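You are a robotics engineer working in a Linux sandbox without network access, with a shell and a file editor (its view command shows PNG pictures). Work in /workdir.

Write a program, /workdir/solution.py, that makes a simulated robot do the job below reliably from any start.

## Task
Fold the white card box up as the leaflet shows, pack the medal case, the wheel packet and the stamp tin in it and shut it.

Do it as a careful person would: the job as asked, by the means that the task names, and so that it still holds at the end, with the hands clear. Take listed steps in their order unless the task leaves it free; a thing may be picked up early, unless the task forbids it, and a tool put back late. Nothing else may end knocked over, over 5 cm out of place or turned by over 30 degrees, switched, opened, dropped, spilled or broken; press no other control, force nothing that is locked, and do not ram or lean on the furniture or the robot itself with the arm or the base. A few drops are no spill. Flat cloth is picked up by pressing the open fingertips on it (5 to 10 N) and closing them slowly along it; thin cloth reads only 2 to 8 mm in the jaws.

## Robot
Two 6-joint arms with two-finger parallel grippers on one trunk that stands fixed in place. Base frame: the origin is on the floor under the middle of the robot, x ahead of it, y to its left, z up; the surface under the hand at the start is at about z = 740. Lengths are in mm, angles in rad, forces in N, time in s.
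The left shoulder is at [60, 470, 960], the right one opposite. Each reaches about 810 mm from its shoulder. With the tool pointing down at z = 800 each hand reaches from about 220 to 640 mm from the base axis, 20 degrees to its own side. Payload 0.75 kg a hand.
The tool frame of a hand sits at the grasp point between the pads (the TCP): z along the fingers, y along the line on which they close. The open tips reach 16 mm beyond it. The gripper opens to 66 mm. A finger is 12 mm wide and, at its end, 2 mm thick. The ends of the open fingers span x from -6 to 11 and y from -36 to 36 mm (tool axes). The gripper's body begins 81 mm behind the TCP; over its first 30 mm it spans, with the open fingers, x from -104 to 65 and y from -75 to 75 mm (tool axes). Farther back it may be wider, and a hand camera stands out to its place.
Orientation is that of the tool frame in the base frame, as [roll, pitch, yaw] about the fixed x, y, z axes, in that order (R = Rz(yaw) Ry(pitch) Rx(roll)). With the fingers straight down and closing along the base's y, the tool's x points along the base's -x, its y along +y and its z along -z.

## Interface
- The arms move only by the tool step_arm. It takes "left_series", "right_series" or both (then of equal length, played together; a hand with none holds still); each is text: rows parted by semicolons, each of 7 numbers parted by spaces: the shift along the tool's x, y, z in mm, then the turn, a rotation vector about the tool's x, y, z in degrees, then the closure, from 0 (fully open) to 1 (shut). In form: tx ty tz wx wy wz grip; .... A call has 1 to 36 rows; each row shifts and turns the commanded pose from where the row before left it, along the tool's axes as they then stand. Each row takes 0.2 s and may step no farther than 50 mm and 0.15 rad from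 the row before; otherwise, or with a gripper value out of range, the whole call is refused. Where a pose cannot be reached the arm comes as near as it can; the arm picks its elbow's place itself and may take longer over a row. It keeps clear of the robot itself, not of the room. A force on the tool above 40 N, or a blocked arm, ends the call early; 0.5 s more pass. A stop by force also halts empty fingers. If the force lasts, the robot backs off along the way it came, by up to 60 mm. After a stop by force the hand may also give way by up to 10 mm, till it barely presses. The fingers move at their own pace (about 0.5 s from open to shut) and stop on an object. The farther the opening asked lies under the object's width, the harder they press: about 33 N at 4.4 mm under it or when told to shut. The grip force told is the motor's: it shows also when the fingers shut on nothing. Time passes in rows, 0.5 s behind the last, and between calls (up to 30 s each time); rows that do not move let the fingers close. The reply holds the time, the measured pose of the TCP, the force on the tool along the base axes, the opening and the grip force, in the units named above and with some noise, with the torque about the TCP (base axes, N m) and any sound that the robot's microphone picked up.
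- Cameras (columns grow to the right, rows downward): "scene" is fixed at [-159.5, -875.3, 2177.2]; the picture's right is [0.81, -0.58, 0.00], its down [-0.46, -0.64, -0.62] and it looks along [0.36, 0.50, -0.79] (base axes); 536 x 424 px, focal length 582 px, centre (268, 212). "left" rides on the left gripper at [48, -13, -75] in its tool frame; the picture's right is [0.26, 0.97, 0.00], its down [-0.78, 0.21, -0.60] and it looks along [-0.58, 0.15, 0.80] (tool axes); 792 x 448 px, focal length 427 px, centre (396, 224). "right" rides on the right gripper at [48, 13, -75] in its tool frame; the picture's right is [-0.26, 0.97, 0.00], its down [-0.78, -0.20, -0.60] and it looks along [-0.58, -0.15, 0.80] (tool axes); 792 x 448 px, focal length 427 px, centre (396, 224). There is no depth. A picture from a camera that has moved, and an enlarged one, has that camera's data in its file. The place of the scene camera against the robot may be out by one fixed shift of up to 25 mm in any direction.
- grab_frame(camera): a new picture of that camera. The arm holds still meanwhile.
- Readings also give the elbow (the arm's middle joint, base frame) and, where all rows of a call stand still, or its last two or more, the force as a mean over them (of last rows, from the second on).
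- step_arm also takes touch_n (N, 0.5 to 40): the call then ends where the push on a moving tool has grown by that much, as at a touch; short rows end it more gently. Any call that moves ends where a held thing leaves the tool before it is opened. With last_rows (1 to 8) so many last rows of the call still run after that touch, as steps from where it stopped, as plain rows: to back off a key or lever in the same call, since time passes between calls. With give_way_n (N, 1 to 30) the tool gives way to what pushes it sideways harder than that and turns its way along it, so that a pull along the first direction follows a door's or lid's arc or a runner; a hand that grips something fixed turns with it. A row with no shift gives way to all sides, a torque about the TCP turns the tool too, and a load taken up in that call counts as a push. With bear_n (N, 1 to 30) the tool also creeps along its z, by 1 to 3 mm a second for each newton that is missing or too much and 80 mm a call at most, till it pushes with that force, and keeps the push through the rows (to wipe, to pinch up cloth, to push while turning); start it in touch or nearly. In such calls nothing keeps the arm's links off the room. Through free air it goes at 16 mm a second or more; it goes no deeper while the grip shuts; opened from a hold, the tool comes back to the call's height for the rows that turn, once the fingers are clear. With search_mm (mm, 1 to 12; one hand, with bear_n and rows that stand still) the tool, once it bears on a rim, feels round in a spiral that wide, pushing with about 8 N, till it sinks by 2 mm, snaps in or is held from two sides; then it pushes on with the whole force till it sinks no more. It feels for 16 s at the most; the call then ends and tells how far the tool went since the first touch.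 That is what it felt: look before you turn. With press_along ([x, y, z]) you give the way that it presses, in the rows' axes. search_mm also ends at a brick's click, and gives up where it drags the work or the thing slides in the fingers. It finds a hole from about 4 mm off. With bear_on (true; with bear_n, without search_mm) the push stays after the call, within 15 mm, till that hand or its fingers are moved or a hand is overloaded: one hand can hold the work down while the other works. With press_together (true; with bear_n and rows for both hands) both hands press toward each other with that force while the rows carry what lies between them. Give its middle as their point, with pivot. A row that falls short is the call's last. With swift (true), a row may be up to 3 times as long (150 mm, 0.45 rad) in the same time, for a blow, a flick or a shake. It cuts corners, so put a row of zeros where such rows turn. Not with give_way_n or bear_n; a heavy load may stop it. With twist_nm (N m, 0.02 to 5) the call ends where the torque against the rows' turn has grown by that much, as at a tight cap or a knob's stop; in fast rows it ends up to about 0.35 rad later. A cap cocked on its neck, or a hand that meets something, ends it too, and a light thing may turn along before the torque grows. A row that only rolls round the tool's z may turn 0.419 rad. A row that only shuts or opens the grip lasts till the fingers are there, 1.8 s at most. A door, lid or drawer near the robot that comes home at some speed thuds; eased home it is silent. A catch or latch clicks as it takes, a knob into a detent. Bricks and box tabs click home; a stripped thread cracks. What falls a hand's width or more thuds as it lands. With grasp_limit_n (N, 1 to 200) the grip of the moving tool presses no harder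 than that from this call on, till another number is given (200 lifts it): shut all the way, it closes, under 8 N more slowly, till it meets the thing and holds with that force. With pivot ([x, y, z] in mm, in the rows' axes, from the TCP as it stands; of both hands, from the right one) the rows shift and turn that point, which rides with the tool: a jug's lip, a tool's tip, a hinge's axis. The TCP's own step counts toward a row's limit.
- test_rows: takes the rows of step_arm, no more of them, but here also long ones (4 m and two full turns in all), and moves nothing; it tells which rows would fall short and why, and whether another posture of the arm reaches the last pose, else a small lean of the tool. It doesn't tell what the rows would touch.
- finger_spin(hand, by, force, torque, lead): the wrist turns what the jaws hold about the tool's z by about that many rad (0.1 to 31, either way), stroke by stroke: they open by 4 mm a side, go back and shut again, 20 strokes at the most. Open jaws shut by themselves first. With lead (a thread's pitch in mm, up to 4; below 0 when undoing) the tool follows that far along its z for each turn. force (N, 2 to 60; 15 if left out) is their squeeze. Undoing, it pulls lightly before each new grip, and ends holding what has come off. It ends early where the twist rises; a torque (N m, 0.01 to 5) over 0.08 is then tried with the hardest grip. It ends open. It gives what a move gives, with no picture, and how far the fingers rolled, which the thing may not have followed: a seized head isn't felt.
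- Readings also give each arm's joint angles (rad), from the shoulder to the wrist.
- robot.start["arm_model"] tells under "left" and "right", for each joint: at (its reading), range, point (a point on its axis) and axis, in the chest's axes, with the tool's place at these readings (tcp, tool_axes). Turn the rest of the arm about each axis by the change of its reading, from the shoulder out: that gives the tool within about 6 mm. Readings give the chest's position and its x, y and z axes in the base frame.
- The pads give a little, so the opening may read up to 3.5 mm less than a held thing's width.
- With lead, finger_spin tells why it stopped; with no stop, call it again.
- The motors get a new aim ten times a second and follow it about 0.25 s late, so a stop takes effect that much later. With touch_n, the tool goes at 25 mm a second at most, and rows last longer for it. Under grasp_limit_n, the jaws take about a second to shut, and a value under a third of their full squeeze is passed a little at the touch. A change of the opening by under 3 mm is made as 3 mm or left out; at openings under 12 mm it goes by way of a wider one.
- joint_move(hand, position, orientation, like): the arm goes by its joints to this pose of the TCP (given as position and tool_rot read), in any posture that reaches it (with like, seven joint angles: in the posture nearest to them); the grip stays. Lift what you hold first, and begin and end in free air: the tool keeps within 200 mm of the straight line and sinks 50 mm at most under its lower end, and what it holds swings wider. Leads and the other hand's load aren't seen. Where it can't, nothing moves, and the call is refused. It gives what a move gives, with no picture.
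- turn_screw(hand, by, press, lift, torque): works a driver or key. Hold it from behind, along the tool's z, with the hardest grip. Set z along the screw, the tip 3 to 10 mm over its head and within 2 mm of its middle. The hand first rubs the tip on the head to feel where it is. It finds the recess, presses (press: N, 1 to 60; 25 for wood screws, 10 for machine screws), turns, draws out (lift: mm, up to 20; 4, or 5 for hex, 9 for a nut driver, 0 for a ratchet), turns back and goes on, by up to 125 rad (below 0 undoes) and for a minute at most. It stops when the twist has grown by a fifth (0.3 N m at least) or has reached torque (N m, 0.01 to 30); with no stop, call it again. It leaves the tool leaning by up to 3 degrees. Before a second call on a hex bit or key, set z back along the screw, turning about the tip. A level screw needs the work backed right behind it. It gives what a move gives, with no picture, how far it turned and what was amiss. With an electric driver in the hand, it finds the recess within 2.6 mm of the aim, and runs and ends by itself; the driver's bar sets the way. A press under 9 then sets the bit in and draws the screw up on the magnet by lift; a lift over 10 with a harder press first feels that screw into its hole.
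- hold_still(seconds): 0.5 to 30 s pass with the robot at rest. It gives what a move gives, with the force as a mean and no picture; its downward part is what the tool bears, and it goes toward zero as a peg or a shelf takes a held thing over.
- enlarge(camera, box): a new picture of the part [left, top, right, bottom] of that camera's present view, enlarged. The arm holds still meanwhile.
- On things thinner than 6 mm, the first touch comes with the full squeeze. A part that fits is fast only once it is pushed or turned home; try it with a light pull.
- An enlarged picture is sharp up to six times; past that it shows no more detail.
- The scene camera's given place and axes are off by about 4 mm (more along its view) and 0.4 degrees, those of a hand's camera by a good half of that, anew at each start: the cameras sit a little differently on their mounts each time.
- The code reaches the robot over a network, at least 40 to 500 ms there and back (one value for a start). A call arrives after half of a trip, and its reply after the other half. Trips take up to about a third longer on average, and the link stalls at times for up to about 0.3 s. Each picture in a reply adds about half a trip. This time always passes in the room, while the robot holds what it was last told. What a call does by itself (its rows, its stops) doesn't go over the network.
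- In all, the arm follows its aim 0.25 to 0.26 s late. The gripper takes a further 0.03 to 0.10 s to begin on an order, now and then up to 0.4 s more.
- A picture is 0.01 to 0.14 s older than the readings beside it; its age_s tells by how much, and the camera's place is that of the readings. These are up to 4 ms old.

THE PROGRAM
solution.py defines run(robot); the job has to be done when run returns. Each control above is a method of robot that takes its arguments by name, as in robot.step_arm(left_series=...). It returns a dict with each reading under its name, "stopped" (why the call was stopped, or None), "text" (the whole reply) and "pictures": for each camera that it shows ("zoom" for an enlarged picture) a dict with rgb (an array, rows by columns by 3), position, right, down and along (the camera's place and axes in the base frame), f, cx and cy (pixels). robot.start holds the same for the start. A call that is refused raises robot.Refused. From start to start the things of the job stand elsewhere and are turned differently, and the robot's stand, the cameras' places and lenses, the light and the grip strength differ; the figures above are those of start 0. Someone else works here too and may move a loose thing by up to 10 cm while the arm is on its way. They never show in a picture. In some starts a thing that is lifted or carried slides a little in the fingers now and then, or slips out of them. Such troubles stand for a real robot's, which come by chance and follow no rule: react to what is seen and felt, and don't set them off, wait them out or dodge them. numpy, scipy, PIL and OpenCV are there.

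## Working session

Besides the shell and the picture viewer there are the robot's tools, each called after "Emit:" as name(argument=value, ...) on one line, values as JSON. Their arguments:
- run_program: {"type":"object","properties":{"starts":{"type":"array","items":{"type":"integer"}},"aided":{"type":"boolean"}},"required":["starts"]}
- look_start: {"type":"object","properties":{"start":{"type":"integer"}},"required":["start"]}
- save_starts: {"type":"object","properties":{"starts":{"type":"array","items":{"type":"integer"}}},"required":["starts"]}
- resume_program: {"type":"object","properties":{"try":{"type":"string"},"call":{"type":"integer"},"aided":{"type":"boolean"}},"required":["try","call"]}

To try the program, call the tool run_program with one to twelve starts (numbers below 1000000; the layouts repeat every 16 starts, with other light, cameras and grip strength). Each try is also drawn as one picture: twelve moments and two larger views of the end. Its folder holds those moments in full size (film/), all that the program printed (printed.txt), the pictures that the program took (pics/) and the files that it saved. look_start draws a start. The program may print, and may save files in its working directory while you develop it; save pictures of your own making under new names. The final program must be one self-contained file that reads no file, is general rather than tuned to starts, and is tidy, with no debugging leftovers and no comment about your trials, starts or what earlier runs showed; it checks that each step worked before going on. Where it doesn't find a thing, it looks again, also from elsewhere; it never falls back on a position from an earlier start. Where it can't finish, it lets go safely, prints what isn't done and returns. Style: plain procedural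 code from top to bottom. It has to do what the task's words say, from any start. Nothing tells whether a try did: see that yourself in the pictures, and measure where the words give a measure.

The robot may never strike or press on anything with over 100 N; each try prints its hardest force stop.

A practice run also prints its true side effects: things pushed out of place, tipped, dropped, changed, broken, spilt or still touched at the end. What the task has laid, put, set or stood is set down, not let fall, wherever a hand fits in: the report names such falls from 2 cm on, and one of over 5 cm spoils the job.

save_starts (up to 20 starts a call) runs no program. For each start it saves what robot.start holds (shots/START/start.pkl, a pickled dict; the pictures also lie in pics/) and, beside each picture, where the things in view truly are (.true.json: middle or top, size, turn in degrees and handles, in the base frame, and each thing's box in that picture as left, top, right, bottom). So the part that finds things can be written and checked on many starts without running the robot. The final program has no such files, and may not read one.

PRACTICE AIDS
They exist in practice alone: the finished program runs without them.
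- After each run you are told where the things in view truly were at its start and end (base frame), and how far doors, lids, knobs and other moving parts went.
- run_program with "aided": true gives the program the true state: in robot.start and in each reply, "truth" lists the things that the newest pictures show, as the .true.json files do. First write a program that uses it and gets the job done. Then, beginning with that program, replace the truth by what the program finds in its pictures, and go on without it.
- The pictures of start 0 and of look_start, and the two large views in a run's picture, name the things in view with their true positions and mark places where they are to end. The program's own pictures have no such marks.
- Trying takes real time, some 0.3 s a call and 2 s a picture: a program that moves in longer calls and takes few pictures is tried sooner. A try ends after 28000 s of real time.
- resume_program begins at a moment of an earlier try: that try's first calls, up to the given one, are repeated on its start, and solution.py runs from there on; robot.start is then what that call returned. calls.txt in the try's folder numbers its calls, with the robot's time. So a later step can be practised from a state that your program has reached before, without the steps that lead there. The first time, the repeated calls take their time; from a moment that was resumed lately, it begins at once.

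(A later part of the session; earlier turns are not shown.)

```bash
cd /workdir; awk 'length>124 {print FILENAME": "FNR": "length}' src/*.py; cat tool/dr.sh
```

```text
src/d_shape.py: 119: 127
src/d_shape.py: 137: 128
src/d_shape.py: 141: 127
src/i_job.py: 226: 125
src/i_job.py: 303: 127
src/i_job.py: 399: 125
#!/bin/bash
cd /workdir/tool
cat ../src/*.py dbg.py > /tmp/dry_solution.py
printf '%s\n' "$@" | xargs -P2 -I{} sh -c 'OMP_NUM_THREADS=1 timeout 900 python3 dry.py {} > /tmp/d_{}.txt 2>&1'
for s in "$@"; do grep -vE '^ +(~|File|try:|raise)' /tmp/d_$s.txt | sed -E 's/ unseen.*//; s/, [0-9]+ plans [0-9]+s//; s/^(#[0-9]+) [a-z_ ]+ t=[0-9]+/\1/; s/[a-zT+-]+=-?[0-9]+/&/g; s/ (s[+-]|[fb]e[+-]|w[+-]|fl|[lTftib])=-?[0-9]+//g; s/  >//g; /^leaflet/d' | tr -d '\n' | sed -E 's/ +/ /g; s/ ?\([a-z ]+->[^)]*\)/*/g; s/ (lift the lid off the table|pack the [a-z]+ [a-z]+)//g; s/pack the [a-z ]+t=[0-9]+//g'; echo; done
```

```bash
cd /workdir; sed -i "s/if attempt % 4 and state\['folds'\]\['flap'\] < 45:/if attempt % 4 and state['folds']['flap'] < 38:/" src/i_job.py; grep -n "attempt % 4" src/i_job.py; cat src/d_shape.py; ls runs | tail -20
```

```text
457:    if attempt % 4 and state['folds']['flap'] < 38:


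# ---------------------------------------------------------------- seeing how the box is folded
# A shape is the box's x, y and yaw (degrees), the angles of FOLDS ('top' stands for top and inner together), and the
# shift along x and y by which the two hands' cameras disagree.

FOLDS = {'tilt': (0, 30), 'back': (-6, 92), 'lid': (0, 100), 'front': (0, 92), 'top': (0, 182), 'side+': (0, 90),
         'side-': (0, 90), 'wing+': (0, 100), 'wing-': (0, 100), 'flap': (-10, 100),
         **{name: (-6, 102) for name in NAMES if 'ear' in name}}
LOCKED = {'front': 90, 'top': 180, 'side+': 89.5, 'side-': 89.5, 'front ear+': 90, 'front ear-': 90}


def past_fingers(views):
    """The part of a hand camera's picture that its own open fingers leave free."""
    free = cv2.morphologyEx((sum(view['clear'] for view in views) > 1).astype('f4'), cv2.MORPH_OPEN, np.ones((15, 15)))
    return cv2.erode(free, np.ones((9, 9)))


def free_sight(view):
    """The part of a hand camera's picture that neither the arms nor the goods take up."""
    camera, sight = view_camera(view), state['sight'][view['name']].copy()
    body = body_now(other_hand(view['name']))
    depths = (body[:, :3] - camera[0]) @ camera[1][:, 2]
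    for (u, v), radius, depth in zip(project(camera, body[:, :3]), body[:, 3] + 4, depths):
        if depth > 80:
            cv2.circle(sight, (int(u), int(v)), int(camera[2] * radius / depth), 0, -1)
    goods = cv2.morphologyEx(sum(coloured(view, *each) for each in COLOURS.values()), cv2.MORPH_OPEN, np.ones((5, 5)))
    return sight * (cv2.dilate(cv2.morphologyEx(goods, cv2.MORPH_CLOSE, np.ones((21, 21))), np.ones((7, 7))) == 0)


def directed(size, typical, double_angle):
    """Three images from which the strength of lines in any one direction can be worked out."""
    strength = size ** 2 / (size ** 2 + typical ** 2)
    return np.dstack([0.7 * strength - 0.25, strength * np.cos(double_angle), strength * np.sin(double_angle)])


def steps_and_ridges(view):
    """Where a picture has steps in shade, and where it has the thin brown lines that cut card shows."""
    shade = np.log(view['rgb'][..., ::2] + 15)
    du, dv = (cv2.Sobel(shade, -1, 1 - k, k) / 8 for k in (0, 1))
    slope = np.hypot(du, dv).max(2)
    step = np.maximum(0, slope - cv2.GaussianBlur(slope, (0, 0), 3))
    thin = cv2.morphologyEx(shade[..., 1], cv2.MORPH_BLACKHAT, cv2.getStructuringElement(cv2.MORPH_ELLIPSE, (9, 9)))
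    uu, uv, vv = (-cv2.Sobel(cv2.GaussianBlur(thin, (0, 0), 1.3), -1, 2 - k, k) / 4 for k in (0, 1, 2))
    ridge = np.clip(uu + vv, 0, np.hypot(uu - vv, 2 * uv))
    return (directed(step, 0.02, np.arctan2((2 * du * dv).sum(2), (du * du - dv * dv).sum(2))),
            directed(ridge, 0.02, np.arctan2(2 * uv, uu - vv)))


def read_clues(view):
    """A view's camera, its lines, and at half size what speaks for card that is lit directly, or only by the table."""
    rgb, sight = view['rgb'], free_sight(view)
    ratio, seen = (rgb[..., 2] + 5) / (rgb[..., 0] + 5), view['clear'] * sight > 0
    wooden = seen & (coloured(view, 32, 12, 0.35) > 0)
    wood, shine = np.median(np.append(ratio[wooden], 0.45)), np.median(np.append(rgb[wooden, 0], 150))
    white = (ratio - wood) / max(np.percentile(np.append(ratio[seen], 0.9), 94) - wood, 0.25)
    lit, dim = (np.interp(white, (*marks, 0.5, 0.75), (-1, 0, 0, 1)) for marks in ((0.15, 0.4), (0.05, 0.2)))
    dim = np.maximum(dim, np.interp(rgb[..., 0] / shine, (0.7, 0.9), (0, -1)))
    return (view_camera(view), [(each * sight[..., None]).astype('f4') for each in steps_and_ridges(view)],
            [(each * sight * (rgb.max(2) > 45))[::2, ::2].astype('f4') for each in (lit, dim)])


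def unfold(shape):
    """The box's place and its folds for a shape."""
    folds = dict(zip(FOLDS, shape[3:]))
    folds['inner'] = 0.85 * max(0, folds['top'] - 70)
    folds['top'] -= folds['inner']
    return vec(*shape[:2], wrap(np.radians(shape[2]))), folds


def edge_match(camera, lines, Q, t, angles):
    """The length (pixels) of the panels' edges in sight that a picture bears out, less some for those it does not."""
    eyes = np.einsum('pi,pij->pj', camera[0] - t, Q)
    toward = eyes[EDGE_PANEL] - EDGE_PLACE
    toward /= np.linalg.norm(toward, axis=1)[:, None]
    face, facing = np.sign(toward[:, 2]), EDGE_CUT * np.clip(2 * (toward * EDGE_NORMAL).sum(1) - 0.2, 0, 1)
    step = np.where(EDGE_CUT, 1 - 0.7 * facing, (face < 0) * np.clip(angles[EDGE_CREASE] / 60, 0, 1))
    weight = np.r_[step * np.minimum(1, 6 * np.abs(toward[:, 2])), 1.5 * facing]
    used = np.flatnonzero(weight > 0.05)
    k, ridge, weight = used % len(face), used >= len(face), weight[used]
    frames, local = Q[EDGE_PANEL[k]], EDGE_PLACE[k] + np.outer(face[k] * ~ridge, CARD / 2 * UP)
    points = np.einsum('nij,nj->ni', frames, local) + t[EDGE_PANEL[k]]
    ends = (points[None] - t[:, None]) @ Q
    p, n = np.nonzero(ends[..., 2] * np.sign(eyes[:, 2:]) < -1)
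    crossing = ends[p, n] + (eyes[p] - ends[p, n]) * (ends[p, n, 2] / (ends[p, n, 2] - eyes[p, 2]))[:, None]
    weight[n[PANEL_MAP[tuple(np.clip(crossing[:, :2] + 330, 0, 659).astype(int).T)] == p]] = 0
    uv = project(camera, points)
    u, v = (project(camera, points + frames[..., 0] * EDGE_NORMAL[k, 1:2] - frames[..., 1] * EDGE_NORMAL[k, :1]) - uv).T
    strength, a, b = np.where(ridge, *(sample(each, uv[None])[0].T for each in lines[::-1]))
    length = np.hypot(u, v) + 1e-9
    return 2 * weight @ ((strength + (a * (v * v - u * u) - 2 * b * u * v) / length ** 2) * np.minimum(length, 1.2))


def shape_match(shape, clues):
    """How well pictures bear a shape out, by its edges and by the area that it covers."""
    box, folds = unfold(shape)
    R, origin = box_frame(box)
    Q, t = (np.array(each) for each in zip(*panel_frames(folds).values()))
    Q, t, total = R @ Q, t @ R.T + origin, 0.0
    corners = [panel[3] @ Q[k, :, :2].T + t[k] for k, panel in enumerate(PANELS.values())]
    for side, ((place, *optics), lines, card) in zip((1, -1), clues):
        camera = (place + side * vec(*shape[-2:], 0), *optics)
        lit, dim = np.zeros((2, *card[0].shape), 'u1')
        for each, normal in zip(corners, Q[:, :, 2]):
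            fill(lit if normal[2] * np.sign((camera[0] - each[0]) @ normal) > 0.4 else dim, project(camera, each) / 2)
        total += 0.15 * (card[0][lit > dim].sum() + card[1][dim > 0].sum())
        total += edge_match(camera, lines, Q, t, vec(0, *map(folds.get, NAMES[1:])))
    return total - 20 * max(0, TABLE - 2 - min(each[:, 2].min() for each in corners))


def shape_limits(count):
    """The expected shape, and the least and the most that it may turn out to be from so many views."""
    folds = {**state['folds'], 'top': state['folds']['top'] + state['folds']['inner']}
    known = {**(LOCKED if state['locked'] else {}), **({} if folds['tilt'] else {'tilt': 0})}
    place, (moved, shifted) = vec(*state['box'][:2], np.degrees(state['box'][2])), ((0.5, 9), (np.inf, 3))[count - 1]
    low, high = np.array([(value - moved, value + moved) for value in place]
                         + [(known.get(name, a), known.get(name, b)) for name, (a, b) in FOLDS.items()]
                         + [(-shifted, shifted)] * 2).T
    return np.clip([*place, *(folds[name] * (folds[name] > 9 or name == 'lid') for name in FOLDS), 0, 0], low, high), low, high


def fit_box(views):
    """Set the box's place and folds to what these views show, staying with what was expected where they show nothing."""
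    expected, low, high = shape_limits(len(views))
    sharp = [read_clues(view) for view in views]
    clues = [(camera, [1.5 * cv2.GaussianBlur(each, (0, 0), 1.5) for each in lines], card) for camera, lines, card in sharp]
    way = dict(zip(['x', 'y', 'yaw', *FOLDS, 'dx', 'dy'], np.eye(len(expected))))
    placing = np.array([way['x'], way['y'], 0.4 * way['yaw'], way['dx'], way['dy']])
    folding = np.array([0.4 * way['tilt'], 0.4 * (way['tilt'] + way['lid']), 0.4 * way['back'], 0.4 * way['lid'],
                        way['back'] - 1.3 * way['lid'], way['back'] - way['lid'], 0.4 * way['lid'] - 1.6 * way['flap'],
                        way['front'] - 2 * way['top'], *list(way.values())[6:-2]])
    both = np.vstack([placing, folding[~folding[:, low == high].any(1)]])
    firmness = 15 * (1 + 3 * way['back'] - way['x'] - way['y'] - way['yaw'])

    def score(shape):
        inside = np.clip(shape, low, high)
        return shape_match(inside, clues) - firmness @ np.log1p(np.abs(shape - expected) / 4) - 9 * np.abs(shape - inside).sum()

    def scan(shape, name, step):
        k = way[name].argmax()
        return [shape + (angle - shape[k]) * way[name] for angle in (shape[k], expected[k], *np.arange(low[k], high[k], step))]

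    def refold(shape):
        for name in FOLDS:
            shape = max(scan(shape, name, 4), key=score)
        return climb(score, shape, both, (4, 2))

    def settle(shape):
        for first, second in (('back', 'lid'), ('front', 'top')):
            near = sorted([b for a in scan(shape, first, 11)[2:] for b in scan(a, second, 15)[2:]], key=score)[-3:]
            pair = np.array([way[first], way[second], way[first] - 1.5 * way[second]])
            shape = max([shape] + [climb(score, each, pair, (5, 2.5)) for each in near], key=score)
        return refold(shape)

    def moved(step, turns):
        grid = [expected + vec(step * x, step * y, turn) @ placing[:3] for x in range(-6, 7) for y in range(-7, 8)
                for turn in turns]
        return climb(score, max(grid, key=score), placing, (12, 6, 3, 1.5))

    best = settle(max(refold(expected), refold(moved(5, [0])), key=score))
    if np.abs(best - expected)[:2].max() > 7 or np.abs(best - expected).max() > 18:
        best = max(best, settle(moved(22, range(-75, 76, 25))), key=score)
        for hop in (10 * way['y'], -10 * way['y'], 7 * way['x'], -7 * way['x']):
            best = max(best, settle(best + hop), key=score)
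    clues = sharp
    state['box'], state['folds'] = unfold(np.clip(climb(score, best, both, (1, 0.5)), low, high))
089_start96
089_start97
089_start98
089_start99
090_start108
090_start109
090_start110
090_start111
090_start115
090_start99
091_start99
092_start99
093_start99
094_start99
095_start99
096_start99
097_start99
098_start99
099_start99
100_start99
```

```bash
cd /workdir/tool; ./py ov.py 100_99/2312 100_99/2454; cat ov.py; cat ev.py
```

```text
100_99/2312 fit 1338 true 2131 [0.  0.5 0.2 0.  0. ]
100_99/2454 fit 2053 true 2770 [ 0.   0.   0.2 -0.5  0. ]
"""ov.py 076_8/0574 ...: overlays (fit red, truth green); MODE=card|edges"""
from ev import *
rows=[]
for a in sys.argv[1:]:
    r,t=a.split('/'); f='/workdir/runs/%s/look_%s.pkl'%(r.replace('_','_start'),t); d,vs=load(f); fit_box(vs); row=[]
    T={**state['folds'],**d['folds']}; B=d['box'] if d['box'] is not None else state['box']; clues=[read_clues(v) for v in vs]
    def sh(b,f): f=summed(f); return vec(b[0],b[1],np.degrees(b[2]),*map(f.get,FOLDS),0,0)
    ref=climb(lambda s:shape_match(s,clues),sh(B,T),np.eye(19)[[0,1,2,-2,-1]]*[[1],[1],[.4],[1],[1]],(1,.5))
    print(a,'fit %.0f true %.0f'%(shape_match(climb(lambda s:shape_match(s,clues),sh(state['box'],state['folds']),np.eye(19)[-2:],(1,.5)),clues),shape_match(ref,clues)),(ref-sh(B,T))[[0,1,2,-2,-1]])
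    for v,c in zip(vs,clues):
        m=os.environ.get('MODE'); im=v['raw'].copy()
        if m=='card': im=cv2.resize(np.dstack([c[2][1]*100+128]*3),im.shape[1::-1]).astype('u1')
        if m=='edges': im=np.dstack([c[1][k][...,0]*300+80 for k in(1,0,0)]).astype('u1')
        S=float(os.environ.get('S',1)); im=cv2.resize(im,None,fx=S,fy=S); P=[]
        for b,fo,col in ((unfold(ref)[0],T,(0,255,0)),(state['box'],state['folds'],(255,0,0))):
            R,o=box_frame(b)
            for n,(Q,t) in panel_frames(fo).items():
                uv=(project(c[0],(PANELS[n][3]@Q[:,:2].T+t)@R.T+o)+.5)*S-.5; P.append(uv)
                if not m: cv2.polylines(im,[np.round(uv*16).astype('i4')],True,col,1,cv2.LINE_AA,4)
        x=int(np.clip(np.median(np.vstack(P)[:,0])-190*S,0,im.shape[1]-380*S)); row.append(im[:,x:x+int(380*S)])
    rows.append(np.hstack((row*2)[:2]))
out(np.hstack(rows) if len(rows)<3 else np.vstack([np.hstack(rows[:2]),np.hstack(rows[2:])]))
"""ev.py STRIDE [glob]: fit_box on saved looks -> /tmp/ev.pkl, prints failures"""
import os; os.environ['OMP_NUM_THREADS']=os.environ['OPENBLAS_NUM_THREADS']='1'
from vis import *
import glob,sys,time,lib,functools
cv2.setNumThreads(1)
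AB={n:''.join(w[0] for w in n.rstrip('+-').split())+n[len(n.rstrip('+-')):] for n in NAMES+['tilt']}; AB.update(flap='fl',tilt='T')
@functools.cache
def sight(d):
    f=d+'/survey.pkl'
    if not os.path.exists(f): f=sorted(glob.glob('/workdir/runs/*_'+d.split('_')[-1]+'/survey.pkl'))[-1]
    vs=[unslim(v) for v in pickle.load(open(f,'rb'))['views']]
    return {h:past_fingers([v for v in vs if v['name']==h]) for h in HANDS}
def load(f):
    d=pickle.load(open(f,'rb')); state.update({k:d[k] for k in('errors','goods','leaflet','holder','aim','opening','way')},box=d['prior'][0],folds=dict(d['prior'][1]),sight=sight(os.path.dirname(f)),locked=d.get('locked',d['folds'].get('front',0)>85 or d['folds'].get('inner',0)>80))
    return d,[unslim(v) for v in d['views']]
def summed(f): return {**{k:v for k,v in f.items() if k not in('top','inner')},**({'top':f['top']+f['inner']} if 'top' in f and 'inner' in f else {})}
def one(f):
    d,vs=load(f); t=time.time(); fit_box(vs); return f,d['box'],summed(d['folds']),state['box'],summed(state['folds']),summed(d['prior'][1]),time.time()-t
def line(r,tol=5):
    f,b,T,B,F,P,t=r; s=['%s %.0f>%.0f(%.0f)'%(AB[n],P[n],F[n],T[n]) for n in T if abs(T[n]-F[n])>tol]
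    if b is not None:
        e=B-b; e[2]=57*wrap(e[2])
        if np.abs(e[:2]).max()>3.5 or abs(e[2])>1.3: s.append('box%s'%np.round(e).astype(int))
    return ' '.join(s)
if __name__=='__main__':
    import multiprocessing as mp
    fs=sorted(f for g in (sys.argv[2:] or ['08*/look_*']) for f in glob.glob('/workdir/runs/'+g)); fs=[f for f in fs if '/075' not in f][::int(sys.argv[1])]
    R=mp.Pool(2).map(one,fs,4); pickle.dump(R,open('/tmp/ev.pkl','wb'))
    bad=[(r[0][14:-4].replace('start','').replace('look_',''),line(r)) for r in R if line(r)]
    for b in bad[:int(os.environ.get('N',30))]: print(*b)
    print(len(bad),'of',len(R),'time %.1f'%np.mean([r[-1] for r in R]))
    print(*['%s %.1f±%.1f'%(AB[n],np.median(e),np.percentile(np.abs(e-np.median(e)),90)) for n in FOLDS for e in [np.array([r[4][n]-r[2][n] for r in R if n in r[2] and (r[2][n]>5 or n=='back')] or [0])]],sep='; ')
```

View /workdir/pics/s.png

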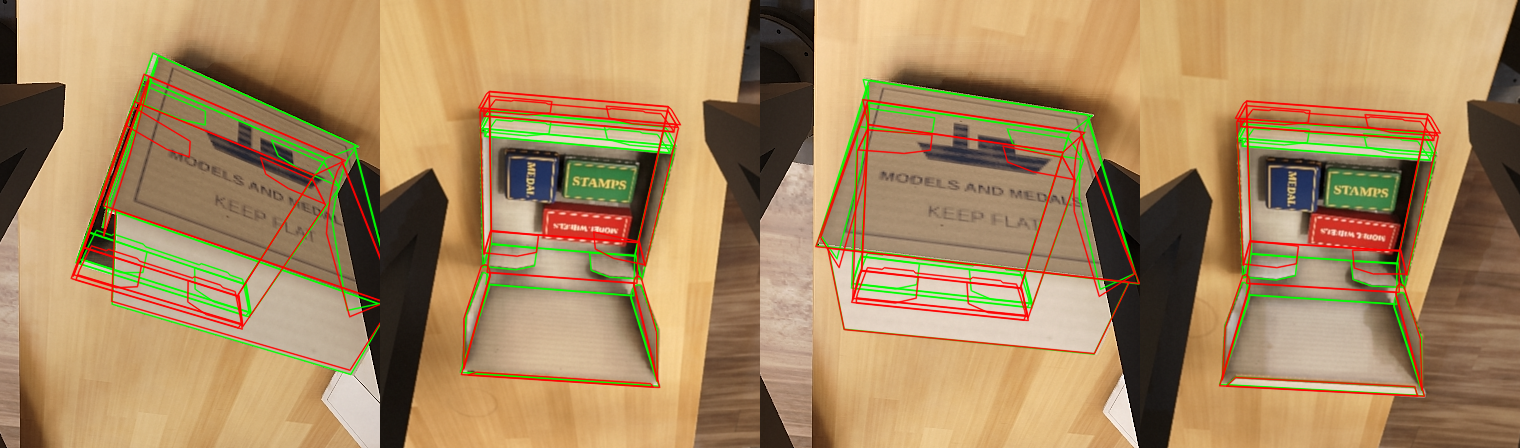

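```bash
cd /workdir/tool; time ./py ev.py 1 '100*/look_*'
```

```text
100_99/2272 fl 42>46(52) l 52>51(46) w- 94>100(94) be- 88>100(89) box[ 3 11  0]
100_99/2312 fl 46>50(39) be- 100>100(89) b 46>46(51) box[ -8 -17   1]
100_99/2454 fl 53>54(47) b 47>47(52) box[ -3 -18   1]
100_99/2540 fl 90>68(85) be+ 87>84(90)
4 of 8 time 9.4
T 0.0±0.0; b -0.7±4.6; l 0.4±3.0; f 0.5±0.0; t 1.0±0.0; s+ 0.8±0.4; s- 0.8±0.2; w+ -0.3±2.0; w- 1.8±4.0; fl 0.9±12.0; fe+ 0.2±0.2; fe- 0.4±0.0; be+ -2.2±2.1; be- -2.2±12.5
real	0m40.420s
user	1m16.107s
sys	0m0.311s
```

```bash
cd /workdir; python3 - <<'E'
p='src/d_shape.py'
s=open(p).read()
old="""        for hop in (10 * way['y'], -10 * way['y'], 7 * way['x'], -7 * way['x']):
            best = max(best, settle(best + hop), key=score)
"""
new="""        for x, y in ((0, 18), (0, -18), (0, 10), (0, -10), (7, 0), (-7, 0)):
            best = max(best, settle(np.r_[best[:2] + (x, y), best[2:-2], 0, 0]), key=score)
"""
assert old in s
open(p,'w').write(s.replace(old,new))
E
cd tool; ./mk.py lib; time ./py ev.py 1 '100*/look_*'; nproc
```

```text
100_99/2272 w- 94>3(94)
100_99/2312 fl 46>50(39) be- 100>100(89) b 46>46(51) box[ -8 -17   1]
100_99/2454 fl 53>54(47) b 47>47(52) box[ -3 -18   1]
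100_99/2540 fl 90>68(85) be+ 87>84(90)
4 of 8 time 10.3
T 0.0±0.0; b -0.7±4.6; l -0.2±1.4; f 0.5±0.0; t 1.0±0.0; s+ 0.8±0.4; s- 0.8±0.2; w+ -0.3±2.0; w- 0.2±29.6; fl 1.1±11.9; fe+ 0.2±0.2; fe- 0.4±0.0; be+ -2.2±2.1; be- -3.0±6.0
2
real	0m42.510s
user	1m23.491s
sys	0m0.277s
```

```bash
cd /workdir/tool; cat > t_fit.py <<'E'
from ev import *
for a in ('2272','2312','2454'):
    d,vs=load('/workdir/runs/100_start99/look_%s.pkl'%a)
    print(a,'prior',np.round(d['prior'][0],2),{k:round(v) for k,v in d['prior'][1].items() if k in('back','lid','flap')},'true',np.round(d['box'],2),{k:round(v) for k,v in d['folds'].items() if k in('back','lid','flap')})
    fit_box(vs); print('   fit',np.round(state['box'],2),{k:round(v) for k,v in state['folds'].items() if k in('back','lid','flap')})
E
./py t_fit.py; grep -n "def carry_box" -A42 ../src/*.py | cut -d- -f3- | cut -c1-140
```

```text
2272 prior [410.    55.    -0.21] {'back': 54, 'lid': 52, 'flap': 42} true [401.73  14.14  -0.21] {'flap': 52, 'lid': 46, 'back': 46}
   fit [398.5   15.    -0.21] {'back': 48, 'lid': 44, 'flap': 53}
2312 prior [435.   -15.    -0.42] {'back': 46, 'lid': 51, 'flap': 46} true [442.89   7.41  -0.42] {'flap': 39, 'lid': 53, 'back': 51}
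   fit [435.   -10.    -0.41] {'back': 46, 'lid': 52, 'flap': 50}
2454 prior [410.    20.    -0.21] {'back': 47, 'lid': 52, 'flap': 53} true [415.39  40.21  -0.21] {'flap': 47, 'lid': 53, 'back': 52}
   fit [412.   22.   -0.2] {'back': 47, 'lid': 52, 'flap': 54}
../src/h_skills.py:394:def carry_box(goal):
    """Pinch the flap and draw the box over the table to the place goal."""
    hand, grip = state['lid hand'], plan_carry(goal)
    if grip is None:
        raise Trouble('the flap is out of reach')
    pinch(hand, grip, 40)
    move(hand, *[carried(pinch_pose(grip, {}), box) for box in places_between(state['box'], goal, 7)])
    for name in filter(in_box, GOODS):
        place = state['goods'][name]
        p, R, *_ = carried((place[:3], rot_z(place[3]), 0.0, NO_PUSH), goal)
        state['goods'][name] = np.append(p, rot_vector(R)[2])
    state['box'] = goal
    release(hand, 40)


def slide_box(goal):
    """Press on the flat blank and slide it over the table to the place goal; it keeps its yaw."""
    end = vec(*goal[:2], state['box'][2])
    options = [(0.02 * abs(y - 40) + 0.04 * tilt, ((0, y), axes(lean(tilt, level(heading)), level(heading + 90)), 56.0))
               for y in (-40, 40, 180) for tilt in (10, 25) for heading in range(0, 360, 30)]

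    def steps(hold):
        return [(carried(hold_pose(hold, height), box), []) for box in (state['box'], end) for height in (CARD, 110)]

    _, hand, hold, _ = cheapest(plan_pair(each, options, steps, ()) for each in HANDS)
    if hold is None:
        raise Trouble('the blank is out of reach')
    park(other_hand(hand))
    press(hand, hold, 8)
    way = np.append((end - state['box'])[:2], 0)
    drawing = (*state['hold'][:3], 4 * way / max(10, np.linalg.norm(way)) - 8 * UP)
    state['hold'] = carried(state['hold'], end)
    move(hand, drawing, carried(drawing, end), state['hold'], step=5)
    state['box'] = end
    unpress()


def shift_box(goal):
    """Bring the box to the place goal."""
    clear_way(goal)
    if can_carry():
        carry_box(goal)
    else:
```

```bash
cd /workdir; python3 - <<'E'
p='src/d_shape.py'
s=open(p).read()
old="""    if np.abs(best - expected)[:2].max() > 7 or np.abs(best - expected).max() > 18:
        best = max(best, settle(moved(22, range(-75, 76, 25))), key=score)
        for x, y in ((0, 18), (0, -18), (0, 10), (0, -10), (7, 0), (-7, 0)):
            best = max(best, settle(np.r_[best[:2] + (x, y), best[2:-2], 0, 0]), key=score)
"""
new="""    if np.abs(best - expected)[:2].max() > 7 or np.abs(best - expected).max() > 18:
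        best = max(best, settle(moved(22, range(-75, 76, 25))), key=score)
        for hop in (10 * way['y'], -10 * way['y'], 7 * way['x'], -7 * way['x']):
            best = max(best, settle(best + hop), key=score)
    # An upright lid fills the pictures, and can look much the same with the base in several places under it.
    if 75 < best @ (way['back'] + way['lid']) < 160:
        lengthwise = box_frame(state['box'])[0][:2, 1] @ placing[:2]
        best = max([best] + [settle(best + hop * lengthwise) for hop in (-20, -10, 10, 20)], key=score)
"""
assert old in s
open(p,'w').write(s.replace(old,new))
E
cd tool; ./mk.py lib; time ./py ev.py 1 '100*/look_*' '09[1-9]_*/look_*'
```

```text
091_99/2228 fl 90>99(52) l 90>1(45) w- 94>99(93) b 90>86(51)
091_99/2319 fl 90>70(85) be- 87>84(90) w- 99>82(93)
092_99/2227 fl 90>70(85) be- 99>99(91) w- 94>62(94) w+ 88>58(88)
093_99/2232 be- 99>99(93) fl 90>69(85) w- 94>61(94) w+ 87>68(88)
094_99/2232 fl 90>69(85) be- 99>99(90) w- 94>60(93)
095_99/2233 fl 90>69(85) be- 99>99(90) w- 94>61(93) w+ 88>68(88)
096_99/2233 fl 90>30(38) l 90>60(53) b 90>46(52)
096_99/2331 fl 90>23(29) w- 92>84(90) l 90>63(55) b 90>46(53)
097_99/2231 fl 90>69(85) be- 99>99(91) w- 94>60(93) w+ 87>68(88)
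099_99/2541 fl 60>46(59) w- 92>100(92)
099_99/2596 fl 46>46(59) w- 100>100(92) l 20>23(18)
099_99/2651 fl 46>46(59) w- 100>100(92) l 23>23(18) b 0>0(6)
099_99/2704 fl 46>50(59) w- 100>100(92) l 23>24(19) b 0>0(6)
099_99/2748 fl 50>54(59) w- 100>99(92) l 24>26(19) b 0>0(6)
100_99/2272 fl 42>46(52) l 52>52(46) w- 94>99(94)
100_99/2312 fl 46>50(39) l 51>48(53)
100_99/2454 l 52>48(53)
100_99/2540 fl 90>68(85) be+ 87>84(90)
18 of 39 time 11.7
T 0.0±0.0; b 0.0±5.8; l 0.0±6.3; f 0.5±0.0; t 1.0±0.1; s+ 0.6±0.8; s- 0.5±0.7; w+ -0.5±8.7; w- 0.0±31.8; fl -1.3±14.5; fe+ 0.1±0.3; fe- 0.4±0.0; be+ -1.2±1.0; be- 0.0±6.3
real	3m58.770s
user	7m43.101s
sys	0m0.414s
```

```bash
cd /workdir/tool; ./py ov.py 091_99/2228; cat > t_fit.py <<'E'
from ev import *
for a in ('091_start99/look_2228',):
    d,vs=load('/workdir/runs/%s.pkl'%a)
    print(a,len(vs),'prior',np.round(d['prior'][0],2),{k:round(v) for k,v in d['prior'][1].items() if k in('back','lid','flap')},'true',d['box'],{k:round(v) for k,v in d['folds'].items() if k in('back','lid','flap')})
    fit_box(vs); print('   fit',np.round(state['box'],2),{k:round(v) for k,v in state['folds'].items() if k in('back','lid','flap')})
E
./py t_fit.py
```

```text
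091_99/2228 fit 1796 true 2264 [ 0.  -0.5  0.   0.   0. ]
091_start99/look_2228 2 prior [428.23 -13.74  -0.43] {'back': 90, 'lid': 90, 'flap': 90} true [424.23 -24.75  -0.42] {'flap': 52, 'lid': 45, 'back': 51}
   fit [421.23 -28.24  -0.43] {'back': 86, 'lid': 1, 'flap': 99}
```

View /workdir/pics/s.png

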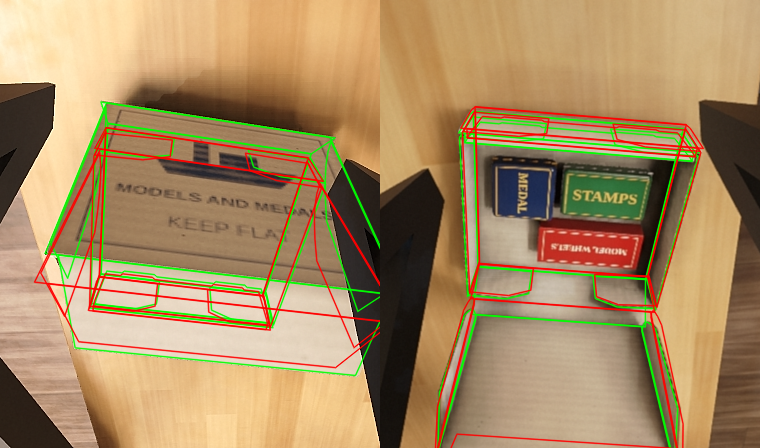

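```bash
cd /workdir; python3 - <<'E'
p='src/d_shape.py'
s=open(p).read()
old="""        lengthwise = box_frame(state['box'])[0][:2, 1] @ placing[:2]
        best = max([best] + [settle(best + hop * lengthwise) for hop in (-20, -10, 10, 20)], key=score)
"""
new="""        upright = best + sum((angle - best @ way[name]) * way[name] for name, angle in SPRUNG_OPEN.items())
        lengthwise = box_frame(state['box'])[0][:2, 1] @ placing[:2]
        best = max([best] + [settle(upright + hop * lengthwise) for hop in range(-20, 21, 10)], key=score)
"""
assert old in s
s=s.replace(old,new)
old="""'front ear+': 90, 'front ear-': 90}
"""
assert old in s
s=s.replace(old,old+"SPRUNG_OPEN = {'back': 50.0, 'lid': 46.0, 'flap': 50.0}\n")
open(p,'w').write(s)
p='src/i_job.py'
s=open(p).read()
old="state['folds'].update(back=50.0, lid=42.0, flap=55.0)"
assert old in s
open(p,'w').write(s.replace(old,"state['folds'].update(SPRUNG_OPEN)"))
E
cd tool; ./mk.py lib; time ./py ev.py 1 '100*/look_*' '09[16]_*/look_*'
```

```text
091_99/2228 fl 90>44(52) l 90>55(45) b 90>42(51) box[-2 -4  0]
091_99/2319 fl 90>70(85) be- 87>84(90) w- 99>82(93)
096_99/2233 fl 90>48(38) l 90>45(53)
096_99/2331 fl 90>23(29) w- 92>84(90) l 90>63(55) b 90>46(53)
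100_99/2272 w- 94>100(94)
100_99/2540 fl 90>68(85) be+ 87>84(90)
6 of 15 time 13.9
T 0.0±0.0; b -0.2±5.3; l 0.3±7.8; f 0.5±0.0; t 1.0±0.0; s+ 0.8±0.7; s- 0.8±0.5; w+ -0.5±2.2; w- -0.5±6.3; fl -1.3±12.9; fe+ 0.1±0.2; fe- 0.4±0.0; be+ -1.2±1.5; be- -2.2±2.4
real	1m52.274s
user	3m30.115s
sys	0m0.282s
```

```bash
cd /workdir/tool; time ./dr.sh 0 5 7 9
```

```text
=== layout 0#1**#2 [c3] x=442 y=-83 yaw=19#3 x=410 y=-50 yaw=0#4 [c6]#5 [c7]#6 yaw=12 [c6 from 20]#7 [c7]#8 x=385 y=20 yaw=-12 [c8 from 18]#9 [c12]#13 y=-85 yaw=0 [c6 from inf]#14 [c7]#15 [c5]#16 x=410 y=-15 [c5 from 14]#17 [c1]#18 [c3]#19 [c3]#20 x=385 y=55 yaw=-12 [c13 from inf]#21 x=410 y=-50 [c9 from 19]#22* #23* #24* #25 end real 27calls 432 pics 70
=== layout 5#1**#2* x=460 y=-155 yaw=34 [c5 from inf]#3 x=410 y=-50 yaw=0#4 [c6]#5 [c7]#6 yaw=12 [c6 from 20]#7 [c7]#8 x=385 y=20 yaw=-12 [c8 from 18]#9 [c12]#13 y=-85 yaw=0 [c6 from inf]#14 [c7]#15 [c5]#16 x=410 y=-15 [c5 from 14]#17 [c1]#18 [c3]#19 [c3]#20 x=385 y=55 yaw=-12 [c13 from inf]#21 x=410 y=-50 [c9 from 19]#22* #23* #24* #25 end real 28calls 455 pics 75
=== layout 7#1*#2 [c9] x=415 yaw=-165#3 x=410 y=50 yaw=-180#4 [c7]#5 [c6]#6 [c6]#7 yaw=168 [c6 from 29]#8 x=435 [c8 from 23]#9** x=385 y=-20 yaw=-168 [c8 from 20]#13 y=85 yaw=-180 [c6 from inf]#14 [c7]#15 x=410 y=15 [c5 from 14]#16 [c6]#17 [c1]#18 [c3]#19 [c3]#20 x=385 y=-55 yaw=-168 [c13 from inf]#22* #23* #24* #25 end real 29calls 448 pics 73
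=== layout 9#1**#2 [c11] x=386 y=58 yaw=-157#3 x=410 y=50 yaw=-180#4 [c7]#5 [c6]#6 [c6]#7 yaw=168 [c6 from 29]#8 x=435 [c8 from 23]#9* x=385 y=-20 yaw=-168 [c8 from 20]#13 y=85 yaw=-180 [c6 from inf]#14 [c7]#15 x=410 y=15 [c5 from 14]#16 x=385 y=50 [c5 from 13]#17 [c1]#18 [c3]#19 [c3]#20 y=-55 yaw=-168 [c13 from inf]#22* #23* #24* #25 end real 29calls 457 pics 75
real	0m57.728s
user	1m54.340s
sys	0m0.321s
```

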